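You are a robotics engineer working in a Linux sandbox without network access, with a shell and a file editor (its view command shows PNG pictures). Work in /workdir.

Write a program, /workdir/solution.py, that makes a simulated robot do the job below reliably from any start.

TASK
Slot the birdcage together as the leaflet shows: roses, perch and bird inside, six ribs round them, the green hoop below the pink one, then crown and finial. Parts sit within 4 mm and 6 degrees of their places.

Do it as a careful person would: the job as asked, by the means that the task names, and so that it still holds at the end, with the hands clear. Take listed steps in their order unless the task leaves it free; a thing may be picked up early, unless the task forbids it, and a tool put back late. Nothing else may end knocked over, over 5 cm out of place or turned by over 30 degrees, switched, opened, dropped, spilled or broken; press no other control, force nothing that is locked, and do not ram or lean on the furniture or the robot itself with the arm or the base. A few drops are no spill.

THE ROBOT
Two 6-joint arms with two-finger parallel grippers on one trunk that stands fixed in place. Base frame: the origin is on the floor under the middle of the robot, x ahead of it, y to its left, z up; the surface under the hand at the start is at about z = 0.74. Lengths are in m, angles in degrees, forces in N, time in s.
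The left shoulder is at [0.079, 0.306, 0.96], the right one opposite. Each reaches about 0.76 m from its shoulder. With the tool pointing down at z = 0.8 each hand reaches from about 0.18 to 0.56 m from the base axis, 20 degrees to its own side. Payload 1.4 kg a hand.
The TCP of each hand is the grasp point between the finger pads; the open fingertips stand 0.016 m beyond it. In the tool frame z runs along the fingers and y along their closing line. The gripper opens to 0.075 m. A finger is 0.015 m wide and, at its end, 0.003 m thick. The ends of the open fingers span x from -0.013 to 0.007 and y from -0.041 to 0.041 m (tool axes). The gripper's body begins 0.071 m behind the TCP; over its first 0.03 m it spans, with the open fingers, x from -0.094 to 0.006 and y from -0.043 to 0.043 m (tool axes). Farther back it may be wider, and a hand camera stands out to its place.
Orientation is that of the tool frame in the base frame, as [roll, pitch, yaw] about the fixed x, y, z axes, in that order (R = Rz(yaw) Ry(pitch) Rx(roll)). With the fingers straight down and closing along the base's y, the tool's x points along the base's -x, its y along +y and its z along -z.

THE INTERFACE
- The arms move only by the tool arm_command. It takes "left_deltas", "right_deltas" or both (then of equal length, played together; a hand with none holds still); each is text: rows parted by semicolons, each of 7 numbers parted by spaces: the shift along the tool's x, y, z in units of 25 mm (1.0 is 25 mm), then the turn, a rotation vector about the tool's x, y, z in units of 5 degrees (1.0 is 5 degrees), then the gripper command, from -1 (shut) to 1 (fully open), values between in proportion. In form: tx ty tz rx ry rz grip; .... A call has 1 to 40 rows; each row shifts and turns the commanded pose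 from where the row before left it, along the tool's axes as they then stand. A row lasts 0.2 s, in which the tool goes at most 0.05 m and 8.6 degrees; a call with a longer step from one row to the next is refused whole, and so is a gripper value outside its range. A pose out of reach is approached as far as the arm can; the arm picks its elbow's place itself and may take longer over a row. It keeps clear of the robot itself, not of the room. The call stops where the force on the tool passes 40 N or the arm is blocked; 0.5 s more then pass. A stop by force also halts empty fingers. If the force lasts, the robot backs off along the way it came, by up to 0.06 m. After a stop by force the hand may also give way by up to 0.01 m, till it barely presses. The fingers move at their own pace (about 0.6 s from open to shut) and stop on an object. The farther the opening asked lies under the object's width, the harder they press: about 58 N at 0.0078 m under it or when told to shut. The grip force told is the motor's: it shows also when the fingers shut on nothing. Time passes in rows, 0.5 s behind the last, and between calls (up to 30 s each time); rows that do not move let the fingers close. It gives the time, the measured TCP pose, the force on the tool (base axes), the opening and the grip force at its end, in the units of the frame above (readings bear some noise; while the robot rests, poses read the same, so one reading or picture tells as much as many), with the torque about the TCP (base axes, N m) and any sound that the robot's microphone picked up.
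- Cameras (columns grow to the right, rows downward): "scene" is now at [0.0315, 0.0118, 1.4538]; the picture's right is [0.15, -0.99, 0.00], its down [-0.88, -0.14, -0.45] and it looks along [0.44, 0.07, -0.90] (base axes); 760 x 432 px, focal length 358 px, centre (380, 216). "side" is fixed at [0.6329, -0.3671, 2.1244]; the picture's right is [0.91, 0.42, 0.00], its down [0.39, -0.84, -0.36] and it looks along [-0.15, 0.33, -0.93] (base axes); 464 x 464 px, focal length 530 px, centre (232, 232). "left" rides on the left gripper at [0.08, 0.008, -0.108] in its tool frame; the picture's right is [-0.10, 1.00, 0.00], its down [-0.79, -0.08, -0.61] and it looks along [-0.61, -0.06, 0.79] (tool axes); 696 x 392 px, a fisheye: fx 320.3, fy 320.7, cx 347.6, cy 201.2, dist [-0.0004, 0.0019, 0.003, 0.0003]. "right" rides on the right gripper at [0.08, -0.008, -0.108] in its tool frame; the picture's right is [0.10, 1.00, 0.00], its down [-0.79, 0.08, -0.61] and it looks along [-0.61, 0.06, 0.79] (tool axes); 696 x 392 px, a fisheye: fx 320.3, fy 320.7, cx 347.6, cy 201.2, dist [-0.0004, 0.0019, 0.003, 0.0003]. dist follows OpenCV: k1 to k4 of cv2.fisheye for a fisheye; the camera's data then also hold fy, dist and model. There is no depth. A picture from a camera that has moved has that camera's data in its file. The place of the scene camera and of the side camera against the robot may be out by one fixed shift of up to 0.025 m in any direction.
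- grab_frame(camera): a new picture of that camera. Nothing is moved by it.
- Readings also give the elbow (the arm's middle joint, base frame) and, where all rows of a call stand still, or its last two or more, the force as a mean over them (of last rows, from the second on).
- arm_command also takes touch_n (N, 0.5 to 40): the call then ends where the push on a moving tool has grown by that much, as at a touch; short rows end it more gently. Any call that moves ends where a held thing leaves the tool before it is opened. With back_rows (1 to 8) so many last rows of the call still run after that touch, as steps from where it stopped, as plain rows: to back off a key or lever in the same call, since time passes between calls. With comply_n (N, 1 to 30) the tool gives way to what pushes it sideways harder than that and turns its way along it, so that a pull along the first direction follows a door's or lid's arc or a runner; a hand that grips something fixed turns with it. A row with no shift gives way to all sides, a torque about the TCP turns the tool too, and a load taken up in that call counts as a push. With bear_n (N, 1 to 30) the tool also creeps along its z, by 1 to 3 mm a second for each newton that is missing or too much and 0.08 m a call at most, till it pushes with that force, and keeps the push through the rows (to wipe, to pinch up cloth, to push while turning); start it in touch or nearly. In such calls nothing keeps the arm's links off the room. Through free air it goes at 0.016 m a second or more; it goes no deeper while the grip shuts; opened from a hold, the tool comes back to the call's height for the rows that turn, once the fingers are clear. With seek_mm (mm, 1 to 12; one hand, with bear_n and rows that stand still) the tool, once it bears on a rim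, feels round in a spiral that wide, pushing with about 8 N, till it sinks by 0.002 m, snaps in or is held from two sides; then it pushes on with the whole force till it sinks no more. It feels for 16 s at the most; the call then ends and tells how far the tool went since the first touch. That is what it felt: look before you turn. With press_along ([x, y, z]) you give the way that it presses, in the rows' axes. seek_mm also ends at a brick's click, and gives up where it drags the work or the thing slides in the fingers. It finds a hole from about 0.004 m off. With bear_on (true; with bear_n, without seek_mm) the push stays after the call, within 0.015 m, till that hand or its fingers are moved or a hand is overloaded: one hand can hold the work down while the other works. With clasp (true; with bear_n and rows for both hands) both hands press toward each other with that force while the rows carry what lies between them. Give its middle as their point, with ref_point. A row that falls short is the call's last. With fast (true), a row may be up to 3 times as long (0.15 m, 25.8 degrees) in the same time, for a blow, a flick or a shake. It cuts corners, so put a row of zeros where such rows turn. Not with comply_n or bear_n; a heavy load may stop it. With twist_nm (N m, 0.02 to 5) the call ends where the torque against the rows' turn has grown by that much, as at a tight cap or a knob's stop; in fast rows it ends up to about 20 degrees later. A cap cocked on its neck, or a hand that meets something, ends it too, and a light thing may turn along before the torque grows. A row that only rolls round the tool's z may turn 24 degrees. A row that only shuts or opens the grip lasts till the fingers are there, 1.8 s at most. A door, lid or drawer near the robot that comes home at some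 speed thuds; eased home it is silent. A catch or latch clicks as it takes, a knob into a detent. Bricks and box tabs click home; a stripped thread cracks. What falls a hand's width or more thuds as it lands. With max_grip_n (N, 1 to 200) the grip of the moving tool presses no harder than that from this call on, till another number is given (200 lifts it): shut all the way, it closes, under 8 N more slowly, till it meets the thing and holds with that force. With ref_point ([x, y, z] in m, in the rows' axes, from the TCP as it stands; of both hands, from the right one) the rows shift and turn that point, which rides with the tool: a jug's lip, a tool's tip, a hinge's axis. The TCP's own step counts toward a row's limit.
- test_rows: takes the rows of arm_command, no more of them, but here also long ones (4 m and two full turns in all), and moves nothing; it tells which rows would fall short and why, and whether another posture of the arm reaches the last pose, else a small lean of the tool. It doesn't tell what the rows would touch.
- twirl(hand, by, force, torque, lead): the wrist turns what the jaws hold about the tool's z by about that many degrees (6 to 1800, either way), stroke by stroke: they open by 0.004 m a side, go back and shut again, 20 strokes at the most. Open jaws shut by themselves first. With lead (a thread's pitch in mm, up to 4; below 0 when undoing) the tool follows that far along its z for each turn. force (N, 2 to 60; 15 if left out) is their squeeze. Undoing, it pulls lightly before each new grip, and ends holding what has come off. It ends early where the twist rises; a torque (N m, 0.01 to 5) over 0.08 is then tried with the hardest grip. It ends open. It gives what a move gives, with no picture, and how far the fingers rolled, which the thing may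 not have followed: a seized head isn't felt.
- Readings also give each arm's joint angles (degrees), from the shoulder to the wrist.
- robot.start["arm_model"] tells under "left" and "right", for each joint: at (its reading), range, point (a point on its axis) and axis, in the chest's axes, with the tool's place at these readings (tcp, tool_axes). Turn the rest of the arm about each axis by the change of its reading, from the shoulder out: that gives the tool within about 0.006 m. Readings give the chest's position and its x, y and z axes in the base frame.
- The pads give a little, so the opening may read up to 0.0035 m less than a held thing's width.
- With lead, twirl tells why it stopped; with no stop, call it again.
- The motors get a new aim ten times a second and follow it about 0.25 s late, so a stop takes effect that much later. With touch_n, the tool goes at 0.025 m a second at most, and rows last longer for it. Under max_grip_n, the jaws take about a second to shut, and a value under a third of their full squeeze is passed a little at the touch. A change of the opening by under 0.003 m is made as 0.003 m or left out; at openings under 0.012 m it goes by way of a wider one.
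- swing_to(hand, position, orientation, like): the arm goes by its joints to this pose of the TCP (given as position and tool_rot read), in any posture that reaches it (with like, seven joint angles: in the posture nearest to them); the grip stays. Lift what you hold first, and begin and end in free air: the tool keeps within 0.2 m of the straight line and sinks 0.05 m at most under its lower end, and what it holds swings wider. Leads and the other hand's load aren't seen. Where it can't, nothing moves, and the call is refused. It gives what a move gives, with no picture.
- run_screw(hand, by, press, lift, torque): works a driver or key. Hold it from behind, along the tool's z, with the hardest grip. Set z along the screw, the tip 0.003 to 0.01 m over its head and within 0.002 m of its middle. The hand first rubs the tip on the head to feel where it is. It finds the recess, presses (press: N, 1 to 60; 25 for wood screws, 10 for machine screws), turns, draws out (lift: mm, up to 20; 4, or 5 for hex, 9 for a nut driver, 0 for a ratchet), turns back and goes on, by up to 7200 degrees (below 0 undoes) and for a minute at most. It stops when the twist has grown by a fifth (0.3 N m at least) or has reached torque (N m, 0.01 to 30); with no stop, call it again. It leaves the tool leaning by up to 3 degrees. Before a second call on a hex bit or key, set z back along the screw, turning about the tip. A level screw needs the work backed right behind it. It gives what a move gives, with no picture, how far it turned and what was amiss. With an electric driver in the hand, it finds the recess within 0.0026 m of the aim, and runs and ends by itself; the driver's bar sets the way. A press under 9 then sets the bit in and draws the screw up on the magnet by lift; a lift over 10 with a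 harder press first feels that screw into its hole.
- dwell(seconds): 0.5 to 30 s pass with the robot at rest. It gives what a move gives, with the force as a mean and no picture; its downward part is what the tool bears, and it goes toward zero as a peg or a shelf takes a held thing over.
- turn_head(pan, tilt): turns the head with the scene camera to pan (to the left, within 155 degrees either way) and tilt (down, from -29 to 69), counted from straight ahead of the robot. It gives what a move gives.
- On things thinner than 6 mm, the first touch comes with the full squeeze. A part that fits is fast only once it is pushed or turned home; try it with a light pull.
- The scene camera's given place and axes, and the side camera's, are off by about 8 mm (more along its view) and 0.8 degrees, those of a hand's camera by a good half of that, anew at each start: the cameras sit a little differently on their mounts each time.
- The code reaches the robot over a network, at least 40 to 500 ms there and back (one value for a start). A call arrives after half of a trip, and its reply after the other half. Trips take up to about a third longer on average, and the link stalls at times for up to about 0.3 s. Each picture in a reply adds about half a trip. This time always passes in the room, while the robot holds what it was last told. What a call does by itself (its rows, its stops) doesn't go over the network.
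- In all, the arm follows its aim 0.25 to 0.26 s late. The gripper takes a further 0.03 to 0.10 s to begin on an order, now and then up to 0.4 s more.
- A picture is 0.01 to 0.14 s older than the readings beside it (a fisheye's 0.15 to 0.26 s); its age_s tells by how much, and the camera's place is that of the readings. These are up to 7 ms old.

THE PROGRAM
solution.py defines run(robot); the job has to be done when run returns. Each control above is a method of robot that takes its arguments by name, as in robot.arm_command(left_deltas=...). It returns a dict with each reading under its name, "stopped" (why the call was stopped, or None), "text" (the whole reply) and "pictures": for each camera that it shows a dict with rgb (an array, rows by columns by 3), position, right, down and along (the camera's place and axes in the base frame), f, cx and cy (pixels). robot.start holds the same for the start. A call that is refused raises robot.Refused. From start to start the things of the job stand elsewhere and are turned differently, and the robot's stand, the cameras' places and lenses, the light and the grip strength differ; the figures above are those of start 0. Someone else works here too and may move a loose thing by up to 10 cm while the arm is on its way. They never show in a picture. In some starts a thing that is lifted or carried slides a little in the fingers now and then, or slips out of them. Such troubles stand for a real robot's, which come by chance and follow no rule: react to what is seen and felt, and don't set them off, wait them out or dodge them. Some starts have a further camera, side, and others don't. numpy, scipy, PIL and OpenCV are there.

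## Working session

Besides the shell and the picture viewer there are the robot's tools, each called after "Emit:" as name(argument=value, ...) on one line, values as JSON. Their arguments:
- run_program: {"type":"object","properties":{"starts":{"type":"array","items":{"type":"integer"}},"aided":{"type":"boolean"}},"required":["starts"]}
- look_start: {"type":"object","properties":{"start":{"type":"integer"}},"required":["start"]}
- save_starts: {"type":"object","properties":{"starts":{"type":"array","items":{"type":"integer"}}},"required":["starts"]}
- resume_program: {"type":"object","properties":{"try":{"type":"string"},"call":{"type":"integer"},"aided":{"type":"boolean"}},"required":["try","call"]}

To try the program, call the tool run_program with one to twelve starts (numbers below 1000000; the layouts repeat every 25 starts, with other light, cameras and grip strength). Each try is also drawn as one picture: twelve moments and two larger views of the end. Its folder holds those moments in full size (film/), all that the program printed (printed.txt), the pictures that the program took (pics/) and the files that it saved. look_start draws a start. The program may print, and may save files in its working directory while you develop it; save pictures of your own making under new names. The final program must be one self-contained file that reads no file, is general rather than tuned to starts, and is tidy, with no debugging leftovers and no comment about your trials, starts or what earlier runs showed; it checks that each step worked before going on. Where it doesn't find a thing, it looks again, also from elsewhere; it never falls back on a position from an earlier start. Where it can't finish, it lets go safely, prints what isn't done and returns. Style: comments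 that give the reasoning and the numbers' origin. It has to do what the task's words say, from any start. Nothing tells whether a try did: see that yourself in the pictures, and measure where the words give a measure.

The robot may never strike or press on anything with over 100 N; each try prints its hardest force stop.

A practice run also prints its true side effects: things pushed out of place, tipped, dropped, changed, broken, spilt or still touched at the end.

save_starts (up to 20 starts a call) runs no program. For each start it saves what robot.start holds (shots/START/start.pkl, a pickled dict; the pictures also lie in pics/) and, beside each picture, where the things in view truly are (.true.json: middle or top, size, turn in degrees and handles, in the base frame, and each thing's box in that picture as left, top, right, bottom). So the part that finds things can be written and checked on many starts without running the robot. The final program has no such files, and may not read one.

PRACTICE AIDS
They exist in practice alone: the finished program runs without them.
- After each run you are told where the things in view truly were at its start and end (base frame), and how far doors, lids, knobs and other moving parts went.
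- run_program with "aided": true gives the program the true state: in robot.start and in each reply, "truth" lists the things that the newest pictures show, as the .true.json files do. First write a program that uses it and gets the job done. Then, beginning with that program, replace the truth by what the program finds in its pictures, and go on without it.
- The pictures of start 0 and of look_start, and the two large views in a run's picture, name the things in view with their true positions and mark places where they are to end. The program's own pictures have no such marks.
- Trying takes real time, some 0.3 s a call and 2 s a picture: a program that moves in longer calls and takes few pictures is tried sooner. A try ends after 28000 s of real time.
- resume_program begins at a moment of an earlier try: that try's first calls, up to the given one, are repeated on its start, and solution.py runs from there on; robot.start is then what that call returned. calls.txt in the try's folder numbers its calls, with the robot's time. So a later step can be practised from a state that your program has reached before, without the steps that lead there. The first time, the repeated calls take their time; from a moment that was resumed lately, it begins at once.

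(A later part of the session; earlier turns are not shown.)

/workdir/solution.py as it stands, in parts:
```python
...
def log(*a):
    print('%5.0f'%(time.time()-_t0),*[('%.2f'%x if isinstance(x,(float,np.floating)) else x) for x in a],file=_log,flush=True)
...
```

Emit:
run_program(starts=[39,42,36,48])

```text
start 39: the program ran to its end; ended at 1062 s after 472 calls; force stops 0; side effects: none; picture: runs/015_start39/film.png
truly, at the start (base frame, m): small pink rose middle [0.262, 0.174, 0.762], turned 155.0 degrees; small pink rose middle [0.374, 0.045, 0.762], turned -170.0 degrees; small pink rose middle [0.227, -0.072, 0.762], turned -89.0 degrees; gilt perch middle [0.21, -0.003, 0.751], turned 79.0 degrees; blue wooden bird middle [0.238, -0.196, 0.756], turned -10.0 degrees; white cage rib middle [0.437, 0.245, 0.839], turned 180.0 degrees; white cage rib middle [0.437, 0.199, 0.839], turned 180.0 degrees; white cage rib middle [0.437, 0.153, 0.839], turned 180.0 degrees; white cage rib middle [0.437, 0.107, 0.839], turned 180.0 degrees; white cage rib middle [0.437, 0.061, 0.839], turned 180.0 degrees; white cage rib middle [0.437, 0.015, 0.839], turned 180.0 degrees; green hoop middle [0.445, -0.317, 0.757], turned -90.0 degrees; pink hoop middle [0.445, -0.496, 0.757], turned -90.0 degrees; gilt crown middle [0.217, -0.343, 0.756], turned 159.0 degrees; white finial middle [0.297, -0.287, 0.766], turned 29.0 degrees; teal craft board middle [0.4, -0.13, 0.753], turned -90.0 degrees
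truly, at the end (base frame, m): small pink rose middle [0.45, -0.105, 0.778], turned 125.0 degrees; small pink rose middle [0.406, -0.13, 0.778], turned -169.0 degrees; small pink rose middle [0.45, -0.155, 0.778], turned 16.0 degrees; gilt perch middle [0.435, -0.13, 0.79], turned 108.0 degrees; blue wooden bird middle [0.435, -0.13, 0.834], turned -71.0 degrees; white cage rib middle [0.471, -0.109, 0.844], turned 30.0 degrees; white cage rib middle [0.471, -0.15, 0.844], turned -30.0 degrees; white cage rib middle [0.435, -0.089, 0.844], turned 90.0 degrees; white cage rib middle [0.399, -0.109, 0.844], turned 150.0 degrees; white cage rib middle [0.4, -0.151, 0.844], turned -150.0 degrees; white cage rib middle [0.435, -0.171, 0.844], turned -90.0 degrees; green hoop middle [0.435, -0.129, 0.809], turned -89.0 degrees; pink hoop middle [0.434, -0.13, 0.862], turned -90.0 degrees; gilt crown middle [0.435, -0.132, 0.936], turned 84.0 degrees; white finial middle [0.434, -0.132, 0.959], turned 13.0 degrees; birdcage floor middle [0.435, -0.13, 0.758], turned -90.0 degrees
Trying again, as the bird sits 1 mm and 150 degrees off its place
Trying again, as no clear way for the left hand
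The birdcage is together.

start 42: the program ran to its end; ended at 2069 s after 1332 calls; force stops 0; side effects: none; picture: runs/015_start42/film.png
truly, at the start (base frame, m): small pink rose middle [0.28, 0.134, 0.762], turned -135.0 degrees; small pink rose middle [0.307, 0.214, 0.762], turned -35.0 degrees; small pink rose middle [0.272, -0.011, 0.762], turned 123.0 degrees; gilt perch middle [0.37, 0.117, 0.755], turned 87.0 degrees; blue wooden bird middle [0.429, 0.144, 0.757], turned 91.0 degrees; white cage rib middle [0.487, 0.345, 0.839], turned 180.0 degrees; white cage rib middle [0.487, 0.299, 0.839], turned 180.0 degrees; white cage rib middle [0.487, 0.253, 0.839], turned 180.0 degrees; white cage rib middle [0.487, 0.207, 0.839], turned 180.0 degrees; white cage rib middle [0.487, 0.161, 0.839], turned 180.0 degrees; white cage rib middle [0.487, 0.115, 0.839], turned 180.0 degrees; green hoop middle [0.495, -0.217, 0.757], turned -90.0 degrees; pink hoop middle [0.495, -0.396, 0.757], turned -90.0 degrees; gilt crown middle [0.301, -0.215, 0.756], turned 2.0 degrees; white finial middle [0.303, -0.296, 0.766], turned -85.0 degrees; teal craft board middle [0.45, -0.03, 0.753], turned -90.0 degrees
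truly, at the end (base frame, m): small pink rose middle [0.457, -0.031, 0.778], turned 149.0 degrees; small pink rose middle [0.501, -0.005, 0.778], turned -126.0 degrees; small pink rose middle [0.501, -0.056, 0.778], turned -147.0 degrees; gilt perch middle [0.486, -0.031, 0.79], turned 65.0 degrees; blue wooden bird middle [0.486, -0.031, 0.834], turned -69.0 degrees; white cage rib middle [0.521, -0.012, 0.844], turned 30.0 degrees; white cage rib middle [0.521, -0.05, 0.845], turned -29.0 degrees; white cage rib middle [0.488, 0.005, 0.844], turned 90.0 degrees; white cage rib middle [0.458, -0.015, 0.847], turned 150.0 degrees; white cage rib middle [0.456, -0.052, 0.844], turned -150.0 degrees; white cage rib middle [0.49, -0.07, 0.844], turned -90.0 degrees; green hoop middle [0.489, -0.035, 0.81], turned -88.0 degrees; pink hoop middle [0.493, -0.035, 0.851], turned -90.0 degrees; gilt crown middle [0.503, -0.047, 0.931], turned -32.0 degrees; white finial middle [0.478, -0.007, 0.779], turned 157.0 degrees
Trying again, as the rib doesn't go into its place
Trying again, as the right hand was stopped on its way: stopped in row 4 (right hand): the held thing left the tool; the commanded pose is now the measured one
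Trying again, as the finial doesn't go into its place
Trying again, as the finial doesn't go into its place
Trying again, as the finial doesn't go into its place
Trying again, as the finial doesn't go into its place
Trying again, as the finial doesn't go into its place
Trying again, as the finial doesn't go into its place
Trying again, as the finial doesn't go into its place
Trying again, as the finial doesn't go into its place
Trying again, as the finial doesn't go into its place
Trying again, as the finial doesn't go into its place
Trying again, as the finial doesn't go into its place
Trying again, as the finial doesn't go into its place
Trying again, as the finial doesn't go into its place
Trying again, as the finial doesn't go into its place
Trying again, as the finial doesn't go into its place
Trying again, as the finial is not to be seen in its place
Trying again, as neither hand can get at the finial
Trying again, as neither hand can get at the finial
Not in place: finial

start 36: the program ran to its end; ended at 1787 s after 717 calls; force stops 1, the hardest at 44 N; side effects: none; picture: runs/015_start36/film.png
truly, at the start (base frame, m): small pink rose middle [0.248, 0.233, 0.755], turned 65.0 degrees; small pink rose middle [0.205, 0.073, 0.749], turned 68.0 degrees; small pink rose middle [0.298, 0.287, 0.762], turned -122.0 degrees; gilt perch middle [0.273, 0.33, 0.755], turned -97.0 degrees; blue wooden bird middle [0.201, -0.045, 0.75], turned -68.0 degrees; white cage rib middle [0.436, 0.395, 0.839], turned -180.0 degrees; white cage rib middle [0.436, 0.349, 0.839], turned -180.0 degrees; white cage rib middle [0.436, 0.303, 0.839], turned -180.0 degrees; white cage rib middle [0.436, 0.257, 0.839], turned -180.0 degrees; white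 cage rib middle [0.436, 0.211, 0.839], turned -180.0 degrees; white cage rib middle [0.436, 0.165, 0.839], turned -180.0 degrees; green hoop middle [0.445, -0.167, 0.757], turned -90.0 degrees; pink hoop middle [0.445, -0.346, 0.757], turned -90.0 degrees; gilt crown middle [0.244, -0.178, 0.756], turned 28.0 degrees; white finial middle [0.265, -0.25, 0.766], turned 48.0 degrees; teal craft board middle [0.4, 0.02, 0.753], turned -90.0 degrees
truly, at the end (base frame, m): small pink rose middle [0.442, 0.019, 0.778], turned -15.0 degrees; small pink rose middle [0.398, 0.043, 0.778], turned -74.0 degrees; small pink rose middle [0.308, 0.223, 0.762], turned 155.0 degrees; gilt perch middle [0.426, 0.043, 0.79], turned 150.0 degrees; blue wooden bird middle [0.426, 0.043, 0.834], turned -69.0 degrees; white cage rib middle [0.455, 0.066, 0.803], turned 63.0 degrees; white cage rib middle [0.462, 0.065, 0.844], turned 31.0 degrees; white cage rib middle [0.423, 0.326, 0.839], turned -179.0 degrees; white cage rib middle [0.424, 0.281, 0.839], turned -179.0 degrees; white cage rib middle [0.425, 0.235, 0.839], turned -179.0 degrees; white cage rib middle [0.426, 0.189, 0.839], turned -179.0 degrees; green hoop middle [0.439, -0.143, 0.757], turned -89.0 degrees; pink hoop middle [0.442, -0.322, 0.757], turned -89.0 degrees; gilt crown middle [0.238, -0.157, 0.756], turned 28.0 degrees; white finial middle [0.245, -0.203, 0.754], turned 30.0 degrees; teal craft board middle [0.391, 0.043, 0.753], turned -89.0 degrees
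Trying again, as the rose doesn't go into its place
Trying again, as the perch doesn't go into its place
Trying again, as the rib doesn't come to stand over its place
Trying again, as the rib doesn't go into its place
Trying again, as the rib doesn't go into its place
Trying again, as no clear way for the left hand
Trying again, as the left hand was stopped on its way: stopped in row 32 (left hand): the arm was blocked (forearm on something outside); the commanded pose is now the measured one
Trying again, as the left hand was stopped on its way: stopped in row 19 (left hand): the arm was blocked (forearm on something outside); the commanded pose is now the measured one
Trying again, as the rib is not to be seen in its place
Trying again, as the rib is no longer where it was
Trying again, as no clear way for the left hand
Trying again, as no clear way for the left hand
Trying again, as no clear way for the left hand
Trying again, as no clear way for the left hand
Trying again, as no clear way for the left hand
Trying again, as no clear way for the left hand
Trying again, as no clear way for the left hand
Trying again, as no clear way for the left hand
Trying again, as no clear way for the left hand
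Trying again, as no clear way for the left hand
Trying again, as no clear way for the left hand
Trying again, as no clear way for the left hand
Trying again, as no clear way for the left hand
Trying again, as no clear way for the left hand
Trying again, as no clear way for the left hand
Not in place: rib, rib, rib, rib, rib, green hoop, pink hoop, crown, finial

start 48: the program ran to its end; ended at 472 s after 223 calls; force stops 0; side effects: none; picture: runs/015_start48/film.png
truly, at the start (base frame, m): small pink rose middle [0.294, 0.287, 0.762], turned -32.0 degrees; small pink rose middle [0.201, -0.001, 0.756], turned -5.0 degrees; small pink rose middle [0.271, 0.022, 0.765], turned 119.0 degrees; gilt perch middle [0.321, 0.217, 0.755], turned -118.0 degrees; blue wooden bird middle [0.202, -0.198, 0.75], turned -27.0 degrees; white cage rib middle [0.437, 0.395, 0.839], turned 180.0 degrees; white cage rib middle [0.437, 0.349, 0.839], turned 180.0 degrees; white cage rib middle [0.437, 0.303, 0.839], turned 180.0 degrees; white cage rib middle [0.437, 0.257, 0.839], turned 180.0 degrees; white cage rib middle [0.437, 0.211, 0.839], turned 180.0 degrees; white cage rib middle [0.437, 0.165, 0.839], turned 180.0 degrees; green hoop middle [0.445, -0.167, 0.757], turned -90.0 degrees; pink hoop middle [0.445, -0.346, 0.757], turned -90.0 degrees; gilt crown middle [0.274, -0.251, 0.756], turned 63.0 degrees; white finial middle [0.227, 0.174, 0.766], turned 72.0 degrees; teal craft board middle [0.4, 0.02, 0.753], turned -90.0 degrees
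truly, at the end (base frame, m): small pink rose middle [0.45, 0.045, 0.778], turned 43.0 degrees; small pink rose middle [0.406, 0.02, 0.778], turned -141.0 degrees; small pink rose middle [0.45, -0.005, 0.778], turned 87.0 degrees; gilt perch middle [0.435, 0.02, 0.79], turned 122.0 degrees; blue wooden bird middle [0.435, 0.02, 0.834], turned -70.0 degrees; white cage rib middle [0.471, 0.041, 0.844], turned 30.0 degrees; white cage rib middle [0.436, 0.349, 0.839], turned 180.0 degrees; white cage rib middle [0.437, 0.303, 0.839], turned 180.0 degrees; white cage rib middle [0.437, 0.257, 0.839], turned 180.0 degrees; white cage rib middle [0.437, 0.211, 0.839], turned 180.0 degrees; white cage rib middle [0.437, 0.165, 0.839], turned 180.0 degrees; green hoop middle [0.445, -0.167, 0.757], turned -90.0 degrees; pink hoop middle [0.445, -0.346, 0.757], turned -90.0 degrees; gilt crown middle [0.274, -0.251, 0.756], turned 63.0 degrees; white finial middle [0.227, 0.174, 0.766], turned 72.0 degrees; teal craft board middle [0.4, 0.02, 0.753], turned -90.0 degrees
Trying again, as the bird sits 1 mm and 119 degrees off its place
Trying again, as no clear way for the left hand
Trying again, as no clear way for the left hand
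Trying again, as no clear way for the left hand
Trying again, as no clear way for the left hand
Trying again, as no clear way for the left hand
Trying again, as no clear way for the left hand
Trying again, as no clear way for the left hand
Trying again, as no clear way for the left hand
Trying again, as no clear way for the left hand
Trying again, as no clear way for the left hand
Trying again, as no clear way for the left hand
Trying again, as no clear way for the left hand
Trying again, as no clear way for the left hand
Trying again, as no clear way for the left hand
Trying again, as no clear way for the left hand
Trying again, as no clear way for the left hand
Trying again, as no clear way for the left hand
Trying again, as no clear way for the left hand
Trying again, as no clear way for the left hand
Not in place: rib, rib, rib, rib, rib, green hoop, pink hoop, crown, finial
```

```bash
cd /workdir; grep -E "FAILED|Trying|Error|Trace" /tmp/dry.txt | cut -c1-250; tail -1 /tmp/dry.txt | cut -c1-100; for d in runs/015_*; do echo == $d; grep -E "FILL|PRINT|verify|heard|Trace|NOT LOC|BOARD" $d/log.txt | cut -c1-140 | awk '{printf "%s; ", substr($0,7)} END{print ""}' | sed 's/  */ /g'; done
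```

```text
24 finial: PICK f r w16 @[-1,0,13] 50/-75/r-8 o34 c1.2 -> in 50/60/r-8 o34 c2.0  1s 
== runs/015_start36
FILL 0 rose [state 5] t=12; =verify rose off [0.7 1.7]; FILL 1 rose [state 34] t=82; PRINT Trying again, as the rose doesn't go into its place; =verify rose off [1.8 1.2]; FILL 2 rose [state 104] t=221; =verify rose off [0.5 0.7]; FILL 3 perch [state 144] t=301; PRINT Trying again, as the perch doesn't go into its place; =verify perch off [1.2 0.4]; FILL 4 bird [state 232] t=453; =verify bird off [0.8 2.1]; FILL 5 rib [state 272] t=530; #283 shot 108 l NOT LOCATED ; #291 shot 111 l NOT LOCATED ; #295 shot 112 r NOT LOCATED ; #300 shot 114 r NOT LOCATED ; #305 shot 116 r NOT LOCATED ; #310 shot 118 r NOT LOCATED ; #313 shot 120 r NOT LOCATED ; #318 shot 122 r NOT LOCATED ; #323 shot 124 r NOT LOCATED ; #326 shot 126 r NOT LOCATED ; #331 shot 128 r NOT LOCATED ; #336 shot 130 r NOT LOCATED ; #339 shot 132 r NOT LOCATED ; #344 shot 134 r NOT LOCATED ; #349 shot 136 r NOT LOCATED ; #354 shot 138 r NOT LOCATED ; #359 shot 140 r NOT LOCATED ; #362 shot 142 r NOT LOCATED ; PRINT Trying again, as the rib doesn't come to stand over its place; #368 shot 144 r NOT LOCATED ; #373 shot 146 r NOT LOCATED ; #378 shot 148 r NOT LOCATED ; #383 shot 150 r NOT LOCATED ; #386 shot 152 r NOT LOCATED ; #391 shot 154 r NOT LOCATED ; #396 shot 156 r NOT LOCATED ; #399 shot 158 r NOT LOCATED ; #404 shot 160 r NOT LOCATED ; #407 shot 162 r NOT LOCATED ; #410 shot 164 r NOT LOCATED ; #415 shot 166 r NOT LOCATED ; #418 shot 168 r NOT LOCATED ; #423 shot 170 r NOT LOCATED ; #426 shot 172 r NOT LOCATED ; PRINT Trying again, as the rib doesn't go into its place; #430 shot 174 r NOT LOCATED ; #435 shot 176 r NOT LOCATED ; #440 shot 178 r NOT LOCATED ; #443 shot 180 r NOT LOCATED ; #447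 shot 182 r NOT LOCATED ; #450 shot 184 r NOT LOCATED ; #453 shot 186 r NOT LOCATED ; #456 shot 188 r NOT LOCATED ; #461 shot 190 r NOT LOCATED ; #466 shot 192 r NOT LOCATED ; #471 shot 194 r NOT LOCATED ; #474 shot 196 r NOT LOCATED ; PRINT Trying again, as the rib doesn't go into its place; PRINT Trying again, as no clear way for the left hand; PRINT Trying again, as the left hand was stopped on its way: stopped in row 32 (left hand): the arm was blocked (forearm on something ; PRINT Trying again, as the left hand was stopped on its way: stopped in row 19 (left hand): the arm was blocked (forearm on something ; #486 shot 198 r NOT LOCATED ; #487 shot 199 l [ 9.8 -24. 0.4 -0.3 -1.2 -0.4] BOARD MOVED [-9.3 24.8 0. 0. 0. 0.4]; #491 shot 200 r NOT LOCATED ; #496 shot 202 r NOT LOCATED ; #505 shot 205 r NOT LOCATED ; PRINT Trying again, as the rib is not to be seen in its place; =verify rib off [0.8 0.6]; FILL 6 rib [state 631] t=1342; PRINT Trying again, as the rib is no longer where it was; PRINT Trying again, as no clear way for the left hand; PRINT Trying again, as no clear way for the left hand; PRINT Trying again, as no clear way for the left hand; PRINT Trying again, as no clear way for the left hand; PRINT Trying again, as no clear way for the left hand; PRINT Trying again, as no clear way for the left hand; PRINT Trying again, as no clear way for the left hand; PRINT Trying again, as no clear way for the left hand; PRINT Trying again, as no clear way for the left hand; PRINT Trying again, as no clear way for the left hand; PRINT Trying again, as no clear way for the left hand; PRINT Trying again, as no clear way for the left hand; PRINT Trying again, as no clear way for the left hand; PRINT Trying again, as no clear way for the left hand; PRINT Trying again, as no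 clear way for the left hand; PRINT Not in place: rib, rib, rib, rib, rib, green hoop, pink hoop, crown, finial; 
== runs/015_start39
FILL 0 rose [state 5] t=11; =verify rose off [0.6 1.8]; FILL 1 rose [state 27] t=83; =verify rose off [0.8 0.6]; FILL 2 rose [state 54] t=140; =verify rose off [0.5 1.5]; FILL 3 perch [state 85] t=201; =verify perch off [1.2 0.1]; FILL 4 bird [state 110] t=259; PRINT Trying again, as the bird sits 1 mm and 150 degrees off its place; =verify bird off [0.9 0.8]; FILL 5 rib [state 175] t=401; #198 shot 82 r NOT LOCATED ; #203 shot 84 r NOT LOCATED ; =verify rib off [0.5 1.9]; FILL 6 rib [state 211] t=504; PRINT Trying again, as no clear way for the left hand; =verify rib off [0.8 1.4]; FILL 7 rib [state 246] t=597; =verify rib off [0.2 1.1]; FILL 8 rib [state 269] t=655; =verify rib off [1.1 1.3]; FILL 9 rib [state 292] t=708; =verify rib off [0.4 0.5]; FILL 10 rib [state 320] t=761; =verify rib off [1.2 1.1]; FILL 11 green hoop [state 345] t=807; =verify green hoop off [1.7 1.3]; FILL 12 pink hoop [state 377] t=872; =verify pink hoop off [1.7 0.7]; FILL 13 crown [state 402] t=921; =verify crown off [2.2 0.2]; FILL 14 finial [state 432] t=979; =verify finial off [1.3 1.2]; PRINT The birdcage is together.; 
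== runs/015_start42
FILL 0 rose [state 5] t=11; =verify rose off [0.2 1.8]; FILL 1 rose [state 30] t=74; =verify rose off [0.5 1.2]; FILL 2 rose [state 68] t=132; =verify rose off [2.7 0.7]; FILL 3 perch [state 95] t=175; =verify perch off [2.6 0.4]; FILL 4 bird [state 132] t=249; =verify bird off [0.5 1.6]; FILL 5 rib [state 169] t=334; =verify rib off [1.6 0.4]; FILL 6 rib [state 203] t=410; =verify rib off [2.3 0.3]; FILL 7 rib [state 240] t=493; =verify rib off [1.7 0.4]; FILL 8 rib [state 266] t=542; PRINT Trying again, as the rib doesn't go into its place; =verify rib off [0.8 0.8]; FILL 9 rib [state 331] t=641; =verify rib off [0.5 0.6]; FILL 10 rib [state 352] t=680; =verify rib off [1.1 1.1]; FILL 11 green hoop [state 375] t=716; PRINT Trying again, as the right hand was stopped on its way: stopped in row 4 (right hand): the held thing left the tool; the command; #413 shot 173 l NOT LOCATED ; =verify green hoop off [1.3 0.4]; FILL 12 pink hoop [state 427] t=814; =verify pink hoop off [2.1 0.2]; FILL 13 crown [state 452] t=866; =verify crown off [3.1 0.7]; FILL 14 finial [state 476] t=912; PRINT Trying again, as the finial doesn't go into its place; PRINT Trying again, as the finial doesn't go into its place; PRINT Trying again, as the finial doesn't go into its place; PRINT Trying again, as the finial doesn't go into its place; PRINT Trying again, as the finial doesn't go into its place; PRINT Trying again, as the finial doesn't go into its place; PRINT Trying again, as the finial doesn't go into its place; PRINT Trying again, as the finial doesn't go into its place; PRINT Trying again, as the finial doesn't go into its place; PRINT Trying again, as the finial doesn't go into its place; PRINT Trying again, as the finial doesn't go into its place; PRINT Trying again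, as the finial doesn't go into its place; PRINT Trying again, as the finial doesn't go into its place; PRINT Trying again, as the finial doesn't go into its place; PRINT Trying again, as the finial doesn't go into its place; PRINT Trying again, as the finial is not to be seen in its place; PRINT Trying again, as neither hand can get at the finial; PRINT Trying again, as neither hand can get at the finial; PRINT Not in place: finial; 
== runs/015_start48
FILL 0 rose [state 5] t=12; =verify rose off [0.7 1.7]; FILL 1 rose [state 27] t=74; =verify rose off [0.6 2.2]; FILL 2 rose [state 51] t=115; =verify rose off [0.9 0.1]; FILL 3 perch [state 84] t=166; =verify perch off [1.1 0.2]; FILL 4 bird [state 128] t=247; PRINT Trying again, as the bird sits 1 mm and 119 degrees off its place; =verify bird off [0.4 0.8]; FILL 5 rib [state 177] t=350; #189 shot 74 l NOT LOCATED ; #196 shot 77 l NOT LOCATED ; #200 shot 78 r NOT LOCATED ; #203 shot 80 r NOT LOCATED ; #206 shot 82 r NOT LOCATED ; #210 shot 84 r NOT LOCATED ; =verify rib off [2. 0.9]; FILL 6 rib [state 211] t=417; PRINT Trying again, as no clear way for the left hand; PRINT Trying again, as no clear way for the left hand; PRINT Trying again, as no clear way for the left hand; PRINT Trying again, as no clear way for the left hand; PRINT Trying again, as no clear way for the left hand; PRINT Trying again, as no clear way for the left hand; PRINT Trying again, as no clear way for the left hand; PRINT Trying again, as no clear way for the left hand; PRINT Trying again, as no clear way for the left hand; PRINT Trying again, as no clear way for the left hand; PRINT Trying again, as no clear way for the left hand; PRINT Trying again, as no clear way for the left hand; PRINT Trying again, as no clear way for the left hand; PRINT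 Trying again, as no clear way for the left hand; PRINT Trying again, as no clear way for the left hand; PRINT Trying again, as no clear way for the left hand; PRINT Trying again, as no clear way for the left hand; PRINT Trying again, as no clear way for the left hand; PRINT Trying again, as no clear way for the left hand; PRINT Not in place: rib, rib, rib, rib, rib, green hoop, pink hoop, crown, finial; 
```

```bash
cd /workdir
cat > tools/lg.sh <<'E'
#!/bin/bash
# lg.sh RUN START from_call to_call : log between two call numbers
awk -v a=$3 -v b=$4 '{ if (match($0,/#[0-9]+ /)) n=substr($0,RSTART+1,RLENGTH-2)+0; if (n>=a && n<=b) print substr($0,7,'${5:-150}') }' /workdir/runs/$(printf %03d $1)_start$2/log.txt | sed 's/  */ /g'
E
chmod +x tools/lg.sh; tools/lg.sh 15 48 177 230 | uniq -c | head -70
```

```text
      1  #177 shot 71 l [ 0. -0. 0. 0. -0. 0.] 
      1  =verify bird off [0.4 0.8]
      1 FILL 5 rib [state 177] t=350
      1  pick rib at [-14.4 375.1 20. ] tilt 0.1 yaw 179.5: l w4 @[0, 0, 100] 45/-1/r-7 open 22.0 c1.2
      1  #178 arm l 16 F [ 0. 1. -0.] w 22.3/0N 
      1  #179 shot 72 l [-0.2 0.3 0.4 -0. -0.2 0. ] 
      1  =sight True [-14.4 375.2 20.3] tilt 0.0 yaw 179.6
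      1  #180 arm l 1 F [ 2. 0. -1.] w 22.3/0N 
      1  #181 arm l 8 {'touch_n': 10} F [-2. -1. 1.] w 22.3/0N 
      1  #182 arm l 1 F [-1. -0. 0.] w 22.3/0N 
      1  #183 arm l 1 {'max_grip_n': 200} F [-1. -0. 0.] w 3.2/58N 
      1  #184 arm l 4 F [-0. -0. -2.] w 3.2/58N 
      1  #185 shot 73 l [-0. -0.3 0. -0. -0. -0. ] 
      1  =measure sup 0.95 dP [-0. 0.5 -1. -0.5 0.4 0. ] [-16.5 375.2 50.2] tilt 0.5 yaw 179.9
      1  pass_on [state 185] t=365
      1  hand_over giver 75/-82/r-10 [-40. -22. 174.] taker r w4 @[-36, 0, 148] 61/98/r-9 open 22 c5.0 c9.8
      1  #186 arm r 18 F [ 1. -0. 2.] w 39.5/0N 
      1  #187 arm l 21 F [-1. 1. 1.] w 3.2/58N 
      1  #188 arm r 21 F [-0. 0. 0.] w 21.6/0N 
      1  #189 shot 74 l NOT LOCATED 
      1  #190 shot 75 r [ 0.3 -0. 0.5 0.1 0. -0. ] 
      1  =measure sup 0.64 dP [-1.2 -0.8 0.7 1.4 -0.6 0.8] [-32.1 -77. 84.7] tilt 29.7 yaw 96.5 axis 98
      1  #191 arm r 8 {'touch_n': 10} F [2. 0. 0.] w 21.6/0N 
      1  #192 arm r 1 {'max_grip_n': 200} F [ 0. -0. -0.] w 3.4/58N 
      1  #193 arm l 1 {'max_grip_n': 200} F [-1. 0. 1.] w 21.1/0N 
      1  #194 arm l 4 F [ 1. -1. -1.] w 21.1/0N 
      1  #195 shot 76 r [-0. 0.1 0.1 0. 0. 0. ] 
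      1  #196 shot 77 l NOT LOCATED 
      1  =measure sup 0.91 dP [ 0.9 0.1 -0.7 -0.1 0.4 -0. ] [-33.3 -78.8 82. ] tilt 30.1 yaw 97.2 axis 97
      1  #197 arm l 16 F [ 0. -0. -1.] w 21.1/0N 
      1  pass_on [state 197] t=397
      1  insert r w4 @[-35, 0, 148] 90/30/r-10 open 22 c2.3
      1  #198 arm r 15 F [0. 0. 1.] w 3.4/58N 
      1  #199 arm l 13 F [ 1. -1. 1.] w 21.1/0N 
      1  =watch True 24/-90/r-4 [ 43. 97. 172.]
      1  #200 shot 78 r NOT LOCATED 
      1  #201 shot 79 l [-0.3 -0.4 0.1 0. -0. -0.1] 
      1  =measure sup 0.70 dP [-0.4 0.1 0.4 -0.5 -0.2 -0.1] tip [0.8 0.2] h 27.9 lean [-0.1 -0.6 0.8]
      1  #202 arm r 2 {'touch_n': 10} F [0. 0. 1.] w 3.4/58N 
      1  #203 shot 80 r NOT LOCATED 
      1  #204 shot 81 l [ 0. -0. 0.1 -0. 0. 0. ] 
      1  =measure sup 0.72 dP [ 0.5 -0.1 -0.2 -0.1 0.2 -0.1] tip [-0.3 -0.3] h 19.7 lean [-0.1 0.1 0.2]
      1  #205 arm r 18 {'touch_n': 10} F [-3. -2. 4.] w 3.5/58N 
      1  #206 shot 82 r NOT LOCATED 
      1  #207 shot 83 l [-0. -0. 0. -0. -0. 0.] 
      1  =measure sup 0.74 dP [ 0.3 -0.4 -0.3 -0.1 0.1 -0.2] tip [ 1.6 -0. ] h -0.4 lean [ 0. -0.2 0.1]
      1  #208 arm r 1 {'max_grip_n': 200} F [-1. -0. -0.] w 22.4/0N 
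      1  #209 arm r 4 F [ 1. 0. -0.] w 22.4/0N 
      1  #210 shot 84 r NOT LOCATED 
      1  #211 shot 85 l [ 0.1 0. 0. -0. -0. 0. ] 
      1  =verify rib off [2. 0.9]
      1 FILL 6 rib [state 211] t=417
      1  pick rib at [-14.2 329.2 20.2] tilt 0.3 yaw 179.8: l w4 @[-32, 0, 151] 15/0/r-3 open 22.0 c2.5
      1  #212 arm l 19 F [ 0. -0. 1.] w 21.1/0N 
      1  #213 shot 86 l [ 1.7 -0.7 0.9 -0.3 -0. -0.2] 
      1  =sight True [-13.8 329.1 20.3] tilt 0.5 yaw 179.6
      1  #214 arm l 1 F [ 0. -1. 0.] w 21.1/0N 
      1  #215 arm l 8 {'touch_n': 10} F [-2. 0. 0.] w 21.1/0N 
      1  #216 arm l 1 {'max_grip_n': 200} F [-1. -0. 1.] w 3.4/58N 
      1  #217 arm l 4 F [-1. -1. -1.] w 3.4/59N 
      1  #218 shot 87 l [-0.1 0.4 -0.5 -0. 0.1 0.1] 
      1  =measure sup 0.96 dP [-0.8 -0.2 -0. 0.1 -0.2 0.1] [-13.5 329.6 48.4] tilt 0.8 yaw 179.5
      1  pass_on [state 218] t=430
      1  hand_over giver 75/-82/r0 [-101. -180. 84.] taker r w14 @[1, -9, 73] 4/19/r0 open 32 c3.6 c7.9
      1  #219 arm r 16 F [1. 1. 0.] w 22.4/0N 
      1 PRINT Trying again, as no clear way for the left hand
      1  pass_on [state 219] t=436
      1  hand_over giver 75/-82/r0 [-101. -180. 84.] taker r w14 @[1, -9, 73] 4/19/r0 open 32 c3.6 c7.9
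      1 PRINT Trying again, as no clear way for the left hand
      1  pass_on [state 219] t=436
```

View /workdir/runs/015_start42/film.png

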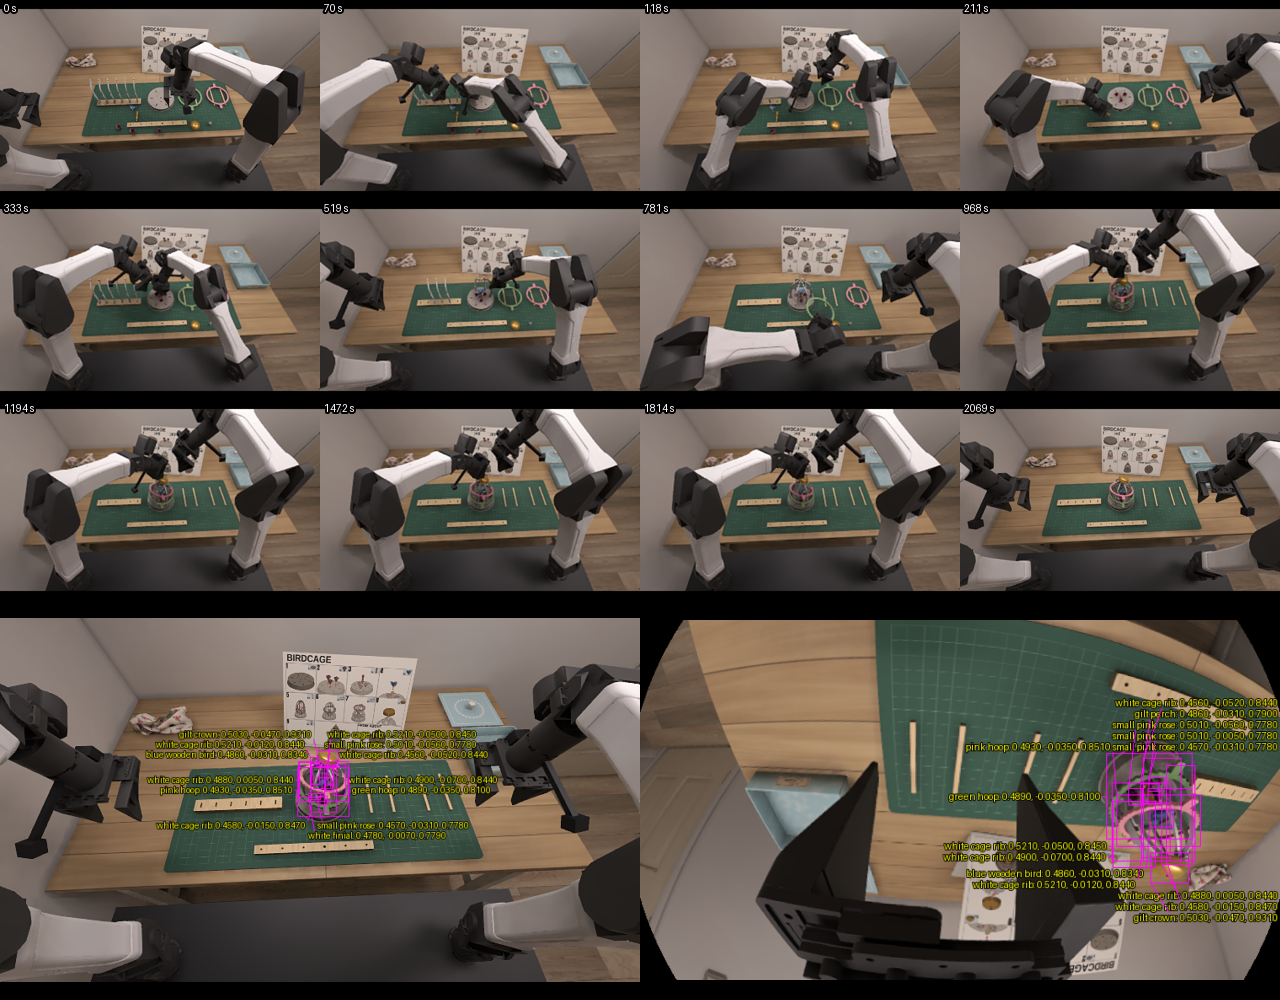

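```bash
cd /workdir; tools/lg.sh 15 42 375 560 130 | grep -v -E " shot [0-9]+ . \[" | head -150
```

```text
 =verify rib off [1.1 1.1]
FILL 11 green hoop [state 375] t=716
 pick green hoop at [ 10.6 -187. 8.7] tilt 0.3 yaw -0.1: r w14 @[-95, 0, 5] 40/0/r-6 open 32 c2.4
 #376 arm r 8 F [ 0. -0. 1.] w 32.0/0N 
 =sight True [ 10.1 -187.1 8.3] tilt 0.1 yaw -0.4
 #378 arm r 8 {'touch_n': 10} F [-1. 0. 1.] w 32.0/0N 
 #379 arm r 1 F [-2. -1. 0.] w 32.0/0N 
 #380 arm r 1 {'max_grip_n': 200} F [0. 0. 1.] w 14.8/58N 
 #381 arm r 4 F [-0. -0. -2.] w 14.8/58N 
 =measure sup 0.83 dP [ 0.4 1.8 -0.4 -0.7 0.2 -0.7] [ 8.5 -187.6 36.6] tilt 0.2 yaw 0.2
 pass_on [state 382] t=727
 insert r w15 @[-94, 0, 4] 40/-1/r-6 open 33 c1.3
 #383 arm l 22 F [-0. -0. -1.] w 22.0/0N 
 #384 arm r 12 F [-0. 0. -1.] w 0.0/43N stopped in row 4 (right hand): the held thing left the tool; the commanded pose is n
PRINT Trying again, as the right hand was stopped on its way: stopped in row 4 (right hand): the held thing left the tool; the com
 #385 arm r 1 {'max_grip_n': 200} F [-0. -0. 0.] w 20.2/0N 
 search green hoop
 #386 arm r 7 F [-2. 1. -1.] w 20.2/0N 
 #389 shot 166 s 
 =search lost []
 pick green hoop at [ -10.4 -185.5 7.5] tilt 4.3 yaw 0.1: r w14 @[-91, 0, 6] 19/1/r-3 open 32 c1.5
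 #390 arm r 13 F [-1. -1. -0.] w 32.0/0N 
 =sight True [ -11.1 -185.3 5.7] tilt 3.2 yaw 0.9
 #392 arm r 1 F [2. 1. 0.] w 32.0/0N 
 #393 arm r 8 {'touch_n': 10} F [-2. -0. 1.] w 32.0/0N 
 #394 arm r 1 F [-2. -0. -0.] w 32.0/0N 
 #395 arm r 1 {'max_grip_n': 200} F [2. 0. 2.] w 14.8/58N 
 #396 arm r 4 F [ 0. -1. -0.] w 14.8/58N 
 =measure sup 0.87 dP [-0.4 0.4 0.2 0.1 0.4 0.2] [ -11.1 -185.5 34.1] tilt 2.7 yaw 0.6
 pass_on [state 397] t=758
 hand_over giver 15/60/r0 [ -72. -128. 124.] taker l w14 @[-96, 0, 3] 55/-19/r-8 open 32 c1.8 c5.3
 #398 arm r 6 F [ 0. 1. -1.] w 14.8/58N 
 #399 arm l 17 F [-1. -0. 1.] w 32.0/0N 
 =measure sup 0.89 dP [-0.2 -0.5 0.7 -0.6 -0.3 -0.2] [-149.2 -89.5 135.3] tilt 20.9 yaw -25.1 axis -71
 #402 arm l 1 F [0. 1. 2.] w 32.0/0N 
 #403 arm l 8 {'touch_n': 10} F [-1. 1. 1.] w 32.0/0N 
 #404 arm l 1 F [-0. 2. -1.] w 32.0/0N 
 #405 arm l 1 {'max_grip_n': 200} F [-0. 1. 0.] w 14.4/58N 
 #406 arm r 1 {'max_grip_n': 200} F [ 2. -0. 0.] w 32.8/0N 
 #407 arm r 4 F [ 0. 0. -1.] w 32.8/0N 
 =measure sup 0.87 dP [-0.6 0.4 0.9 -0.4 0. -0.3] [-148.5 -88.3 135.9] tilt 20.9 yaw -24.4 axis -71
 #410 arm r 8 F [ 2. -0. 1.] w 32.8/0N 
 pass_on [state 410] t=781
 insert l w14 @[-97, 0, 3] 70/0/r-9 open 32 c1.4
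 #411 arm l 7 F [-1. 2. -0.] w 14.4/58N 
 #412 arm r 20 F [-1. -1. -0.] w 32.8/0N 
 =watch True 48/75/r-7 [ -37. -111. 208.]
 #413 shot 173 l NOT LOCATED 
 =measure sup 0.87 dP [ 0.4 -0.4 -0.6 0.2 -0. 0.2] tip [-0.7 2. ] h 143.6 lean [0.2 0.1 0.2]
 #415 arm l 10 {'touch_n': 10} F [ 0. 0. -0.] w 14.4/58N 
 =measure sup 0.89 dP [ 0.2 -0. -0.3 -0.2 -0.1 0.1] tip [ 0.2 -0. ] h 54.1 lean [0.7 0.2 0.2]
 #418 arm l 18 {'touch_n': 10} F [0. 0. 1.] w 14.4/58N 
 =measure sup 0.87 dP [ 0.1 0.1 -0.1 -0. 0. 0. ] tip [-0.8 -1.2] h 40.2 lean [0.3 0.3 0. ]
 #421 arm l 25 {'touch_n': 20} F [-0. 0. 3.] w 14.4/58N 
 =measure sup 0.85 dP [ 0. 0.6 -0.1 -0.3 -0. -0. ] tip [ 1.3 -0.5] h 0.6 lean [-0.4 -0.6 0.5]
 #424 arm l 1 {'max_grip_n': 200} F [-1. 1. 1.] w 32.4/0N 
 #425 arm l 4 F [ 1. -1. -1.] w 32.4/0N 
 =verify green hoop off [1.3 0.4]
FILL 12 pink hoop [state 427] t=814
 pick pink hoop at [ 11.2 -366.4 8.6] tilt 0.7 yaw -0.1: r w14 @[-89, 0, 5] 36/0/r-6 open 32 c2.3
 #428 arm r 14 F [ 1. 0. -0.] w 32.8/0N 
 =sight True [ 10.2 -366.1 8.2] tilt 0.1 yaw 0.5
 #430 arm r 1 F [ 1. -1. -0.] w 32.8/0N 
 #431 arm r 8 {'touch_n': 10} F [-1. -0. 0.] w 32.8/0N 
 #432 arm r 1 {'max_grip_n': 200} F [-0. 1. 0.] w 14.8/58N 
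 #433 arm r 4 F [ 0. -0. -2.] w 14.8/58N 
 =measure sup 0.88 dP [-0.1 0.8 -0.5 -0.4 0. -0.4] [ 9.2 -366.3 37. ] tilt 0.3 yaw 0.8
 pass_on [state 434] t=827
 insert r w15 @[-89, 0, 5] 36/0/r-6 open 33 c1.0
 #435 arm l 39 F [ 1. -0. 1.] w 32.4/0N 
 #436 arm r 15 F [0. 1. 0.] w 14.8/58N 
 #437 arm l 13 F [-2. 0. -1.] w 32.4/0N 
 =watch True 48/-90/r-7 [ -9. 116. 235.]
 =measure sup 0.96 dP [-0.3 0.2 0.3 -0.2 -0.1 -0. ] tip [-1.5 2.2] h 91.4 lean [-0. -0. 0.4]
 #440 arm r 8 {'touch_n': 10} F [ 0. -0. 0.] w 14.8/58N 
 =measure sup 0.91 dP [-0.3 -0.3 0.5 0.2 0. -0.1] tip [ 1. -0.4] h 26.7 lean [ 0. -0.1 -0.2]
 #443 arm r 18 {'touch_n': 10} F [-0. -0. 1.] w 14.8/58N 
 =measure sup 0.93 dP [-0.2 0.1 0.2 -0.1 -0.1 -0.1] tip [ 2.2 -1.3] h 12.1 lean [-0.1 -0.2 -0.1]
 #446 arm r 8 {'touch_n': 20} F [-0. -0. 3.] w 14.8/58N 
 =measure sup 0.89 dP [-0.1 0.1 0. -0. -0. -0. ] tip [2. 0.3] h 0.2 lean [ 0. -0.5 -0.1]
 #449 arm r 1 {'max_grip_n': 200} F [ 0. -1. 1.] w 32.8/0N 
 #450 arm r 4 F [-1. -1. -0.] w 32.8/0N 
 =verify pink hoop off [2.1 0.2]
FILL 13 crown [state 452] t=866
 pick crown at [-183.9 -184.6 -0. ] tilt 0.0 yaw 0.0: r w55 @[-3, 0, 12] 30/90/r-5 open 73 c3.0
 #453 arm r 15 F [ 1. 1. -0.] w 72.7/0N 
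 =sight True [-183.8 -185. 0. ] tilt 0.0 yaw 0.0
 #455 arm r 8 {'touch_n': 10} F [-0. -0. 0.] w 72.7/0N 
 #456 arm r 1 {'max_grip_n': 7} F [0. 0. 2.] w 54.4/7N 
 #457 arm r 1 {'max_grip_n': 200} F [-1. -0. 0.] w 53.6/54N 
 #458 arm r 4 F [-0. 0. -1.] w 53.6/54N 
 =measure sup 0.83 dP [ 0.6 0. -1.1 -0. -0.2 -0.2] [-182.8 -185.6 29. ] tilt 0.2 yaw 0.2
 pass_on [state 459] t=881
 insert r w55 @[0, -2, 12] 30/30/r-5 open 73 c1.4
 #460 arm l 24 F [2. 1. 0.] w 32.4/0N 
 #461 arm r 11 F [-0. 0. 0.] w 53.6/54N 
 #462 arm l 20 F [-2. 0. -1.] w 32.4/0N 
 =watch True 48/-75/r-7 [-37. 111. 286.]
 =measure sup 0.80 dP [-0.1 0. 0.2 -0.5 0.2 -0.3] tip [-2.8 1.3] h 22.2 lean [0.3 0.6]
 #465 arm r 4 {'touch_n': 10} F [1. 1. 2.] w 53.6/54N 
 #466 arm r 1 F [2. 2. 0.] w 53.6/53N 
 #467 arm r 1 F [2. 0. 0.] w 53.6/54N 
 =measure sup 0.82 dP [-0.2 0. 0.5 -0.4 0. 0.2] tip [0.8 0.3] h 11.7 lean [0.4 0.2]
 #470 arm r 18 {'touch_n': 10} F [0. 1. 2.] w 53.6/54N 
 =measure sup 0.79 dP [ 0. 0.1 0. -0. -0. 0.3] tip [ 2.7 -1.1] h -0.6 lean [0.3 0.1]
 #473 arm r 1 {'max_grip_n': 200} F [-0. -0. 0.] w 72.7/0N 
 #474 arm r 4 F [-0. -0. -0.] w 72.7/0N 
 =verify crown off [3.1 0.7]
FILL 14 finial [state 476] t=912
 pick finial at [-181.1 -265.7 8. ] tilt 0.0 yaw 0.0: l w16 @[-1, 0, 13] 50/-60/r-8 open 34 c1.1
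 #477 arm r 13 F [-1. -0. -1.] w 72.7/0N 
 #478 arm l 22 F [-1. 4. -0.] w 32.4/0N 
 =sight True [-181.6 -265.6 8. ] tilt 0.0 yaw 0.0
 #480 arm l 1 F [ 0. -1. -0.] w 32.4/0N 
 #481 arm l 1 F [-1. 4. 0.] w 32.4/0N 
 #482 arm l 8 {'touch_n': 10} F [-0. 2. 1.] w 32.4/0N 
 #483 arm l 1 {'max_grip_n': 7} F [ 0. -1. -0.] w 15.1/10N 
 #484 arm l 1 {'max_grip_n': 200} F [-3. 5. 0.] w 14.4/58N 
 #485 arm l 4 F [ 2. -4. -0.] w 14.4/58N 
 =measure sup 0.56 dP [-0.6 0.1 0.1 0. -0.7 -0.2] [-183.2 -266.5 35.6] tilt 0.5 yaw 0.1
 pass_on [state 486] t=937
 insert l w16 @[0, 0, 13] 49/-75/r-8 open 34 c2.1
 #487 arm l 11 F [ 4. -3. 0.] w 14.4/58N 
 #488 arm r 12 F [-2. -1. -2.] w 72.7/0N 
 =watch True 36/74/r-6 [-28. -94. 330.]
 =measure sup 0.64 dP [-0.8 -0.1 1.1 0.1 -0. -0.1] tip [0.3 1.9] h 17.5 lean [0.4 0.3]
 #491 arm l 2 {'touch_n': 10} F [ 1. -1. 1.] w 14.4/58N 
 =measure sup 0.65 dP [-0.3 -0. 0.4 -0.3 -0.5 0. ] tip [-0.1 -1. ] h 10.5 lean [-0.4 -0.1]
 #494 arm l 18 {'touch_n': 10} F [-2. 2. -0.] w 14.4/58N 
 =measure sup 0.58 dP [-0.3 -0. 0.2 0. -0.9 -0.3] tip [ 1.4 -4.6] h 0.9 lean [-2.1 -0.8]
 #497 arm l 3 F [-1. 1. -1.] w 14.4/58N 
 #498 arm l 2 {'touch_n': 10} F [-1. 0. 0.] w 14.4/58N 
 #499 arm l 1 F [-2. 1. -0.] w 14.4/58N 
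 =measure sup 0.64 dP [-0.1 -0. 0.2 -0.2 0.5 0. ] tip [-0.4 0.3] h 10.5 lean [0.3 0.1]
 #502 arm l 18 {'touch_n': 10} F [ 1. -0. 6.] w 14.4/58N 
 =measure sup 0.62 dP [-0.4 -0. 0.7 -0. -0.3 -0.3] tip [ 4.3 -6.3] h 7.9 lean [-1.5 -1.5]
 #505 arm l 1 F [0. 0. 2.] w 14.4/58N 
 #506 arm l 2 {'touch_n': 10} F [-3. 2. 1.] w 14.4/58N 
 #507 arm l 1 F [-1. 0. 1.] w 14.4/58N 
 #508 arm l 1 F [-2. 1. 1.] w 14.4/57N 
 =measure sup 0.62 dP [ 0.1 0. -0.1 -0.3 0. -0.1] tip [ 0. -0.6] h 8.1 lean [0.2 0. ]
 #511 arm l 1 F [-2. 0. -1.] w 14.4/59N 
 #512 arm l 1 {'touch_n': 10} F [ 3. -2. 1.] w 14.4/58N 
 #513 arm l 1 F [-0. -0. -0.] w 14.4/58N 
 #514 arm l 1 F [ 2. -2. 0.] w 14.4/58N 
 =measure sup 0.64 dP [-0.1 -0.1 0.4 -0.2 0. -0. ] tip [ 0.1 -0.5] h 10.2 lean [0.3 0. ]
 #517 arm l 18 {'touch_n': 10} F [ 2. -1. 4.] w 14.4/58N 
 =measure sup 0.64 dP [-0. 0. -0.2 -0. -0.6 -0.2] tip [ 5.8 -6.8] h 7.7 lean [-2.3 -1.8]
 #520 arm l 1 F [-2. 1. 1.] w 14.4/57N 
 #521 arm l 2 {'touch_n': 10} F [-2. 1. -0.] w 14.4/58N 
```

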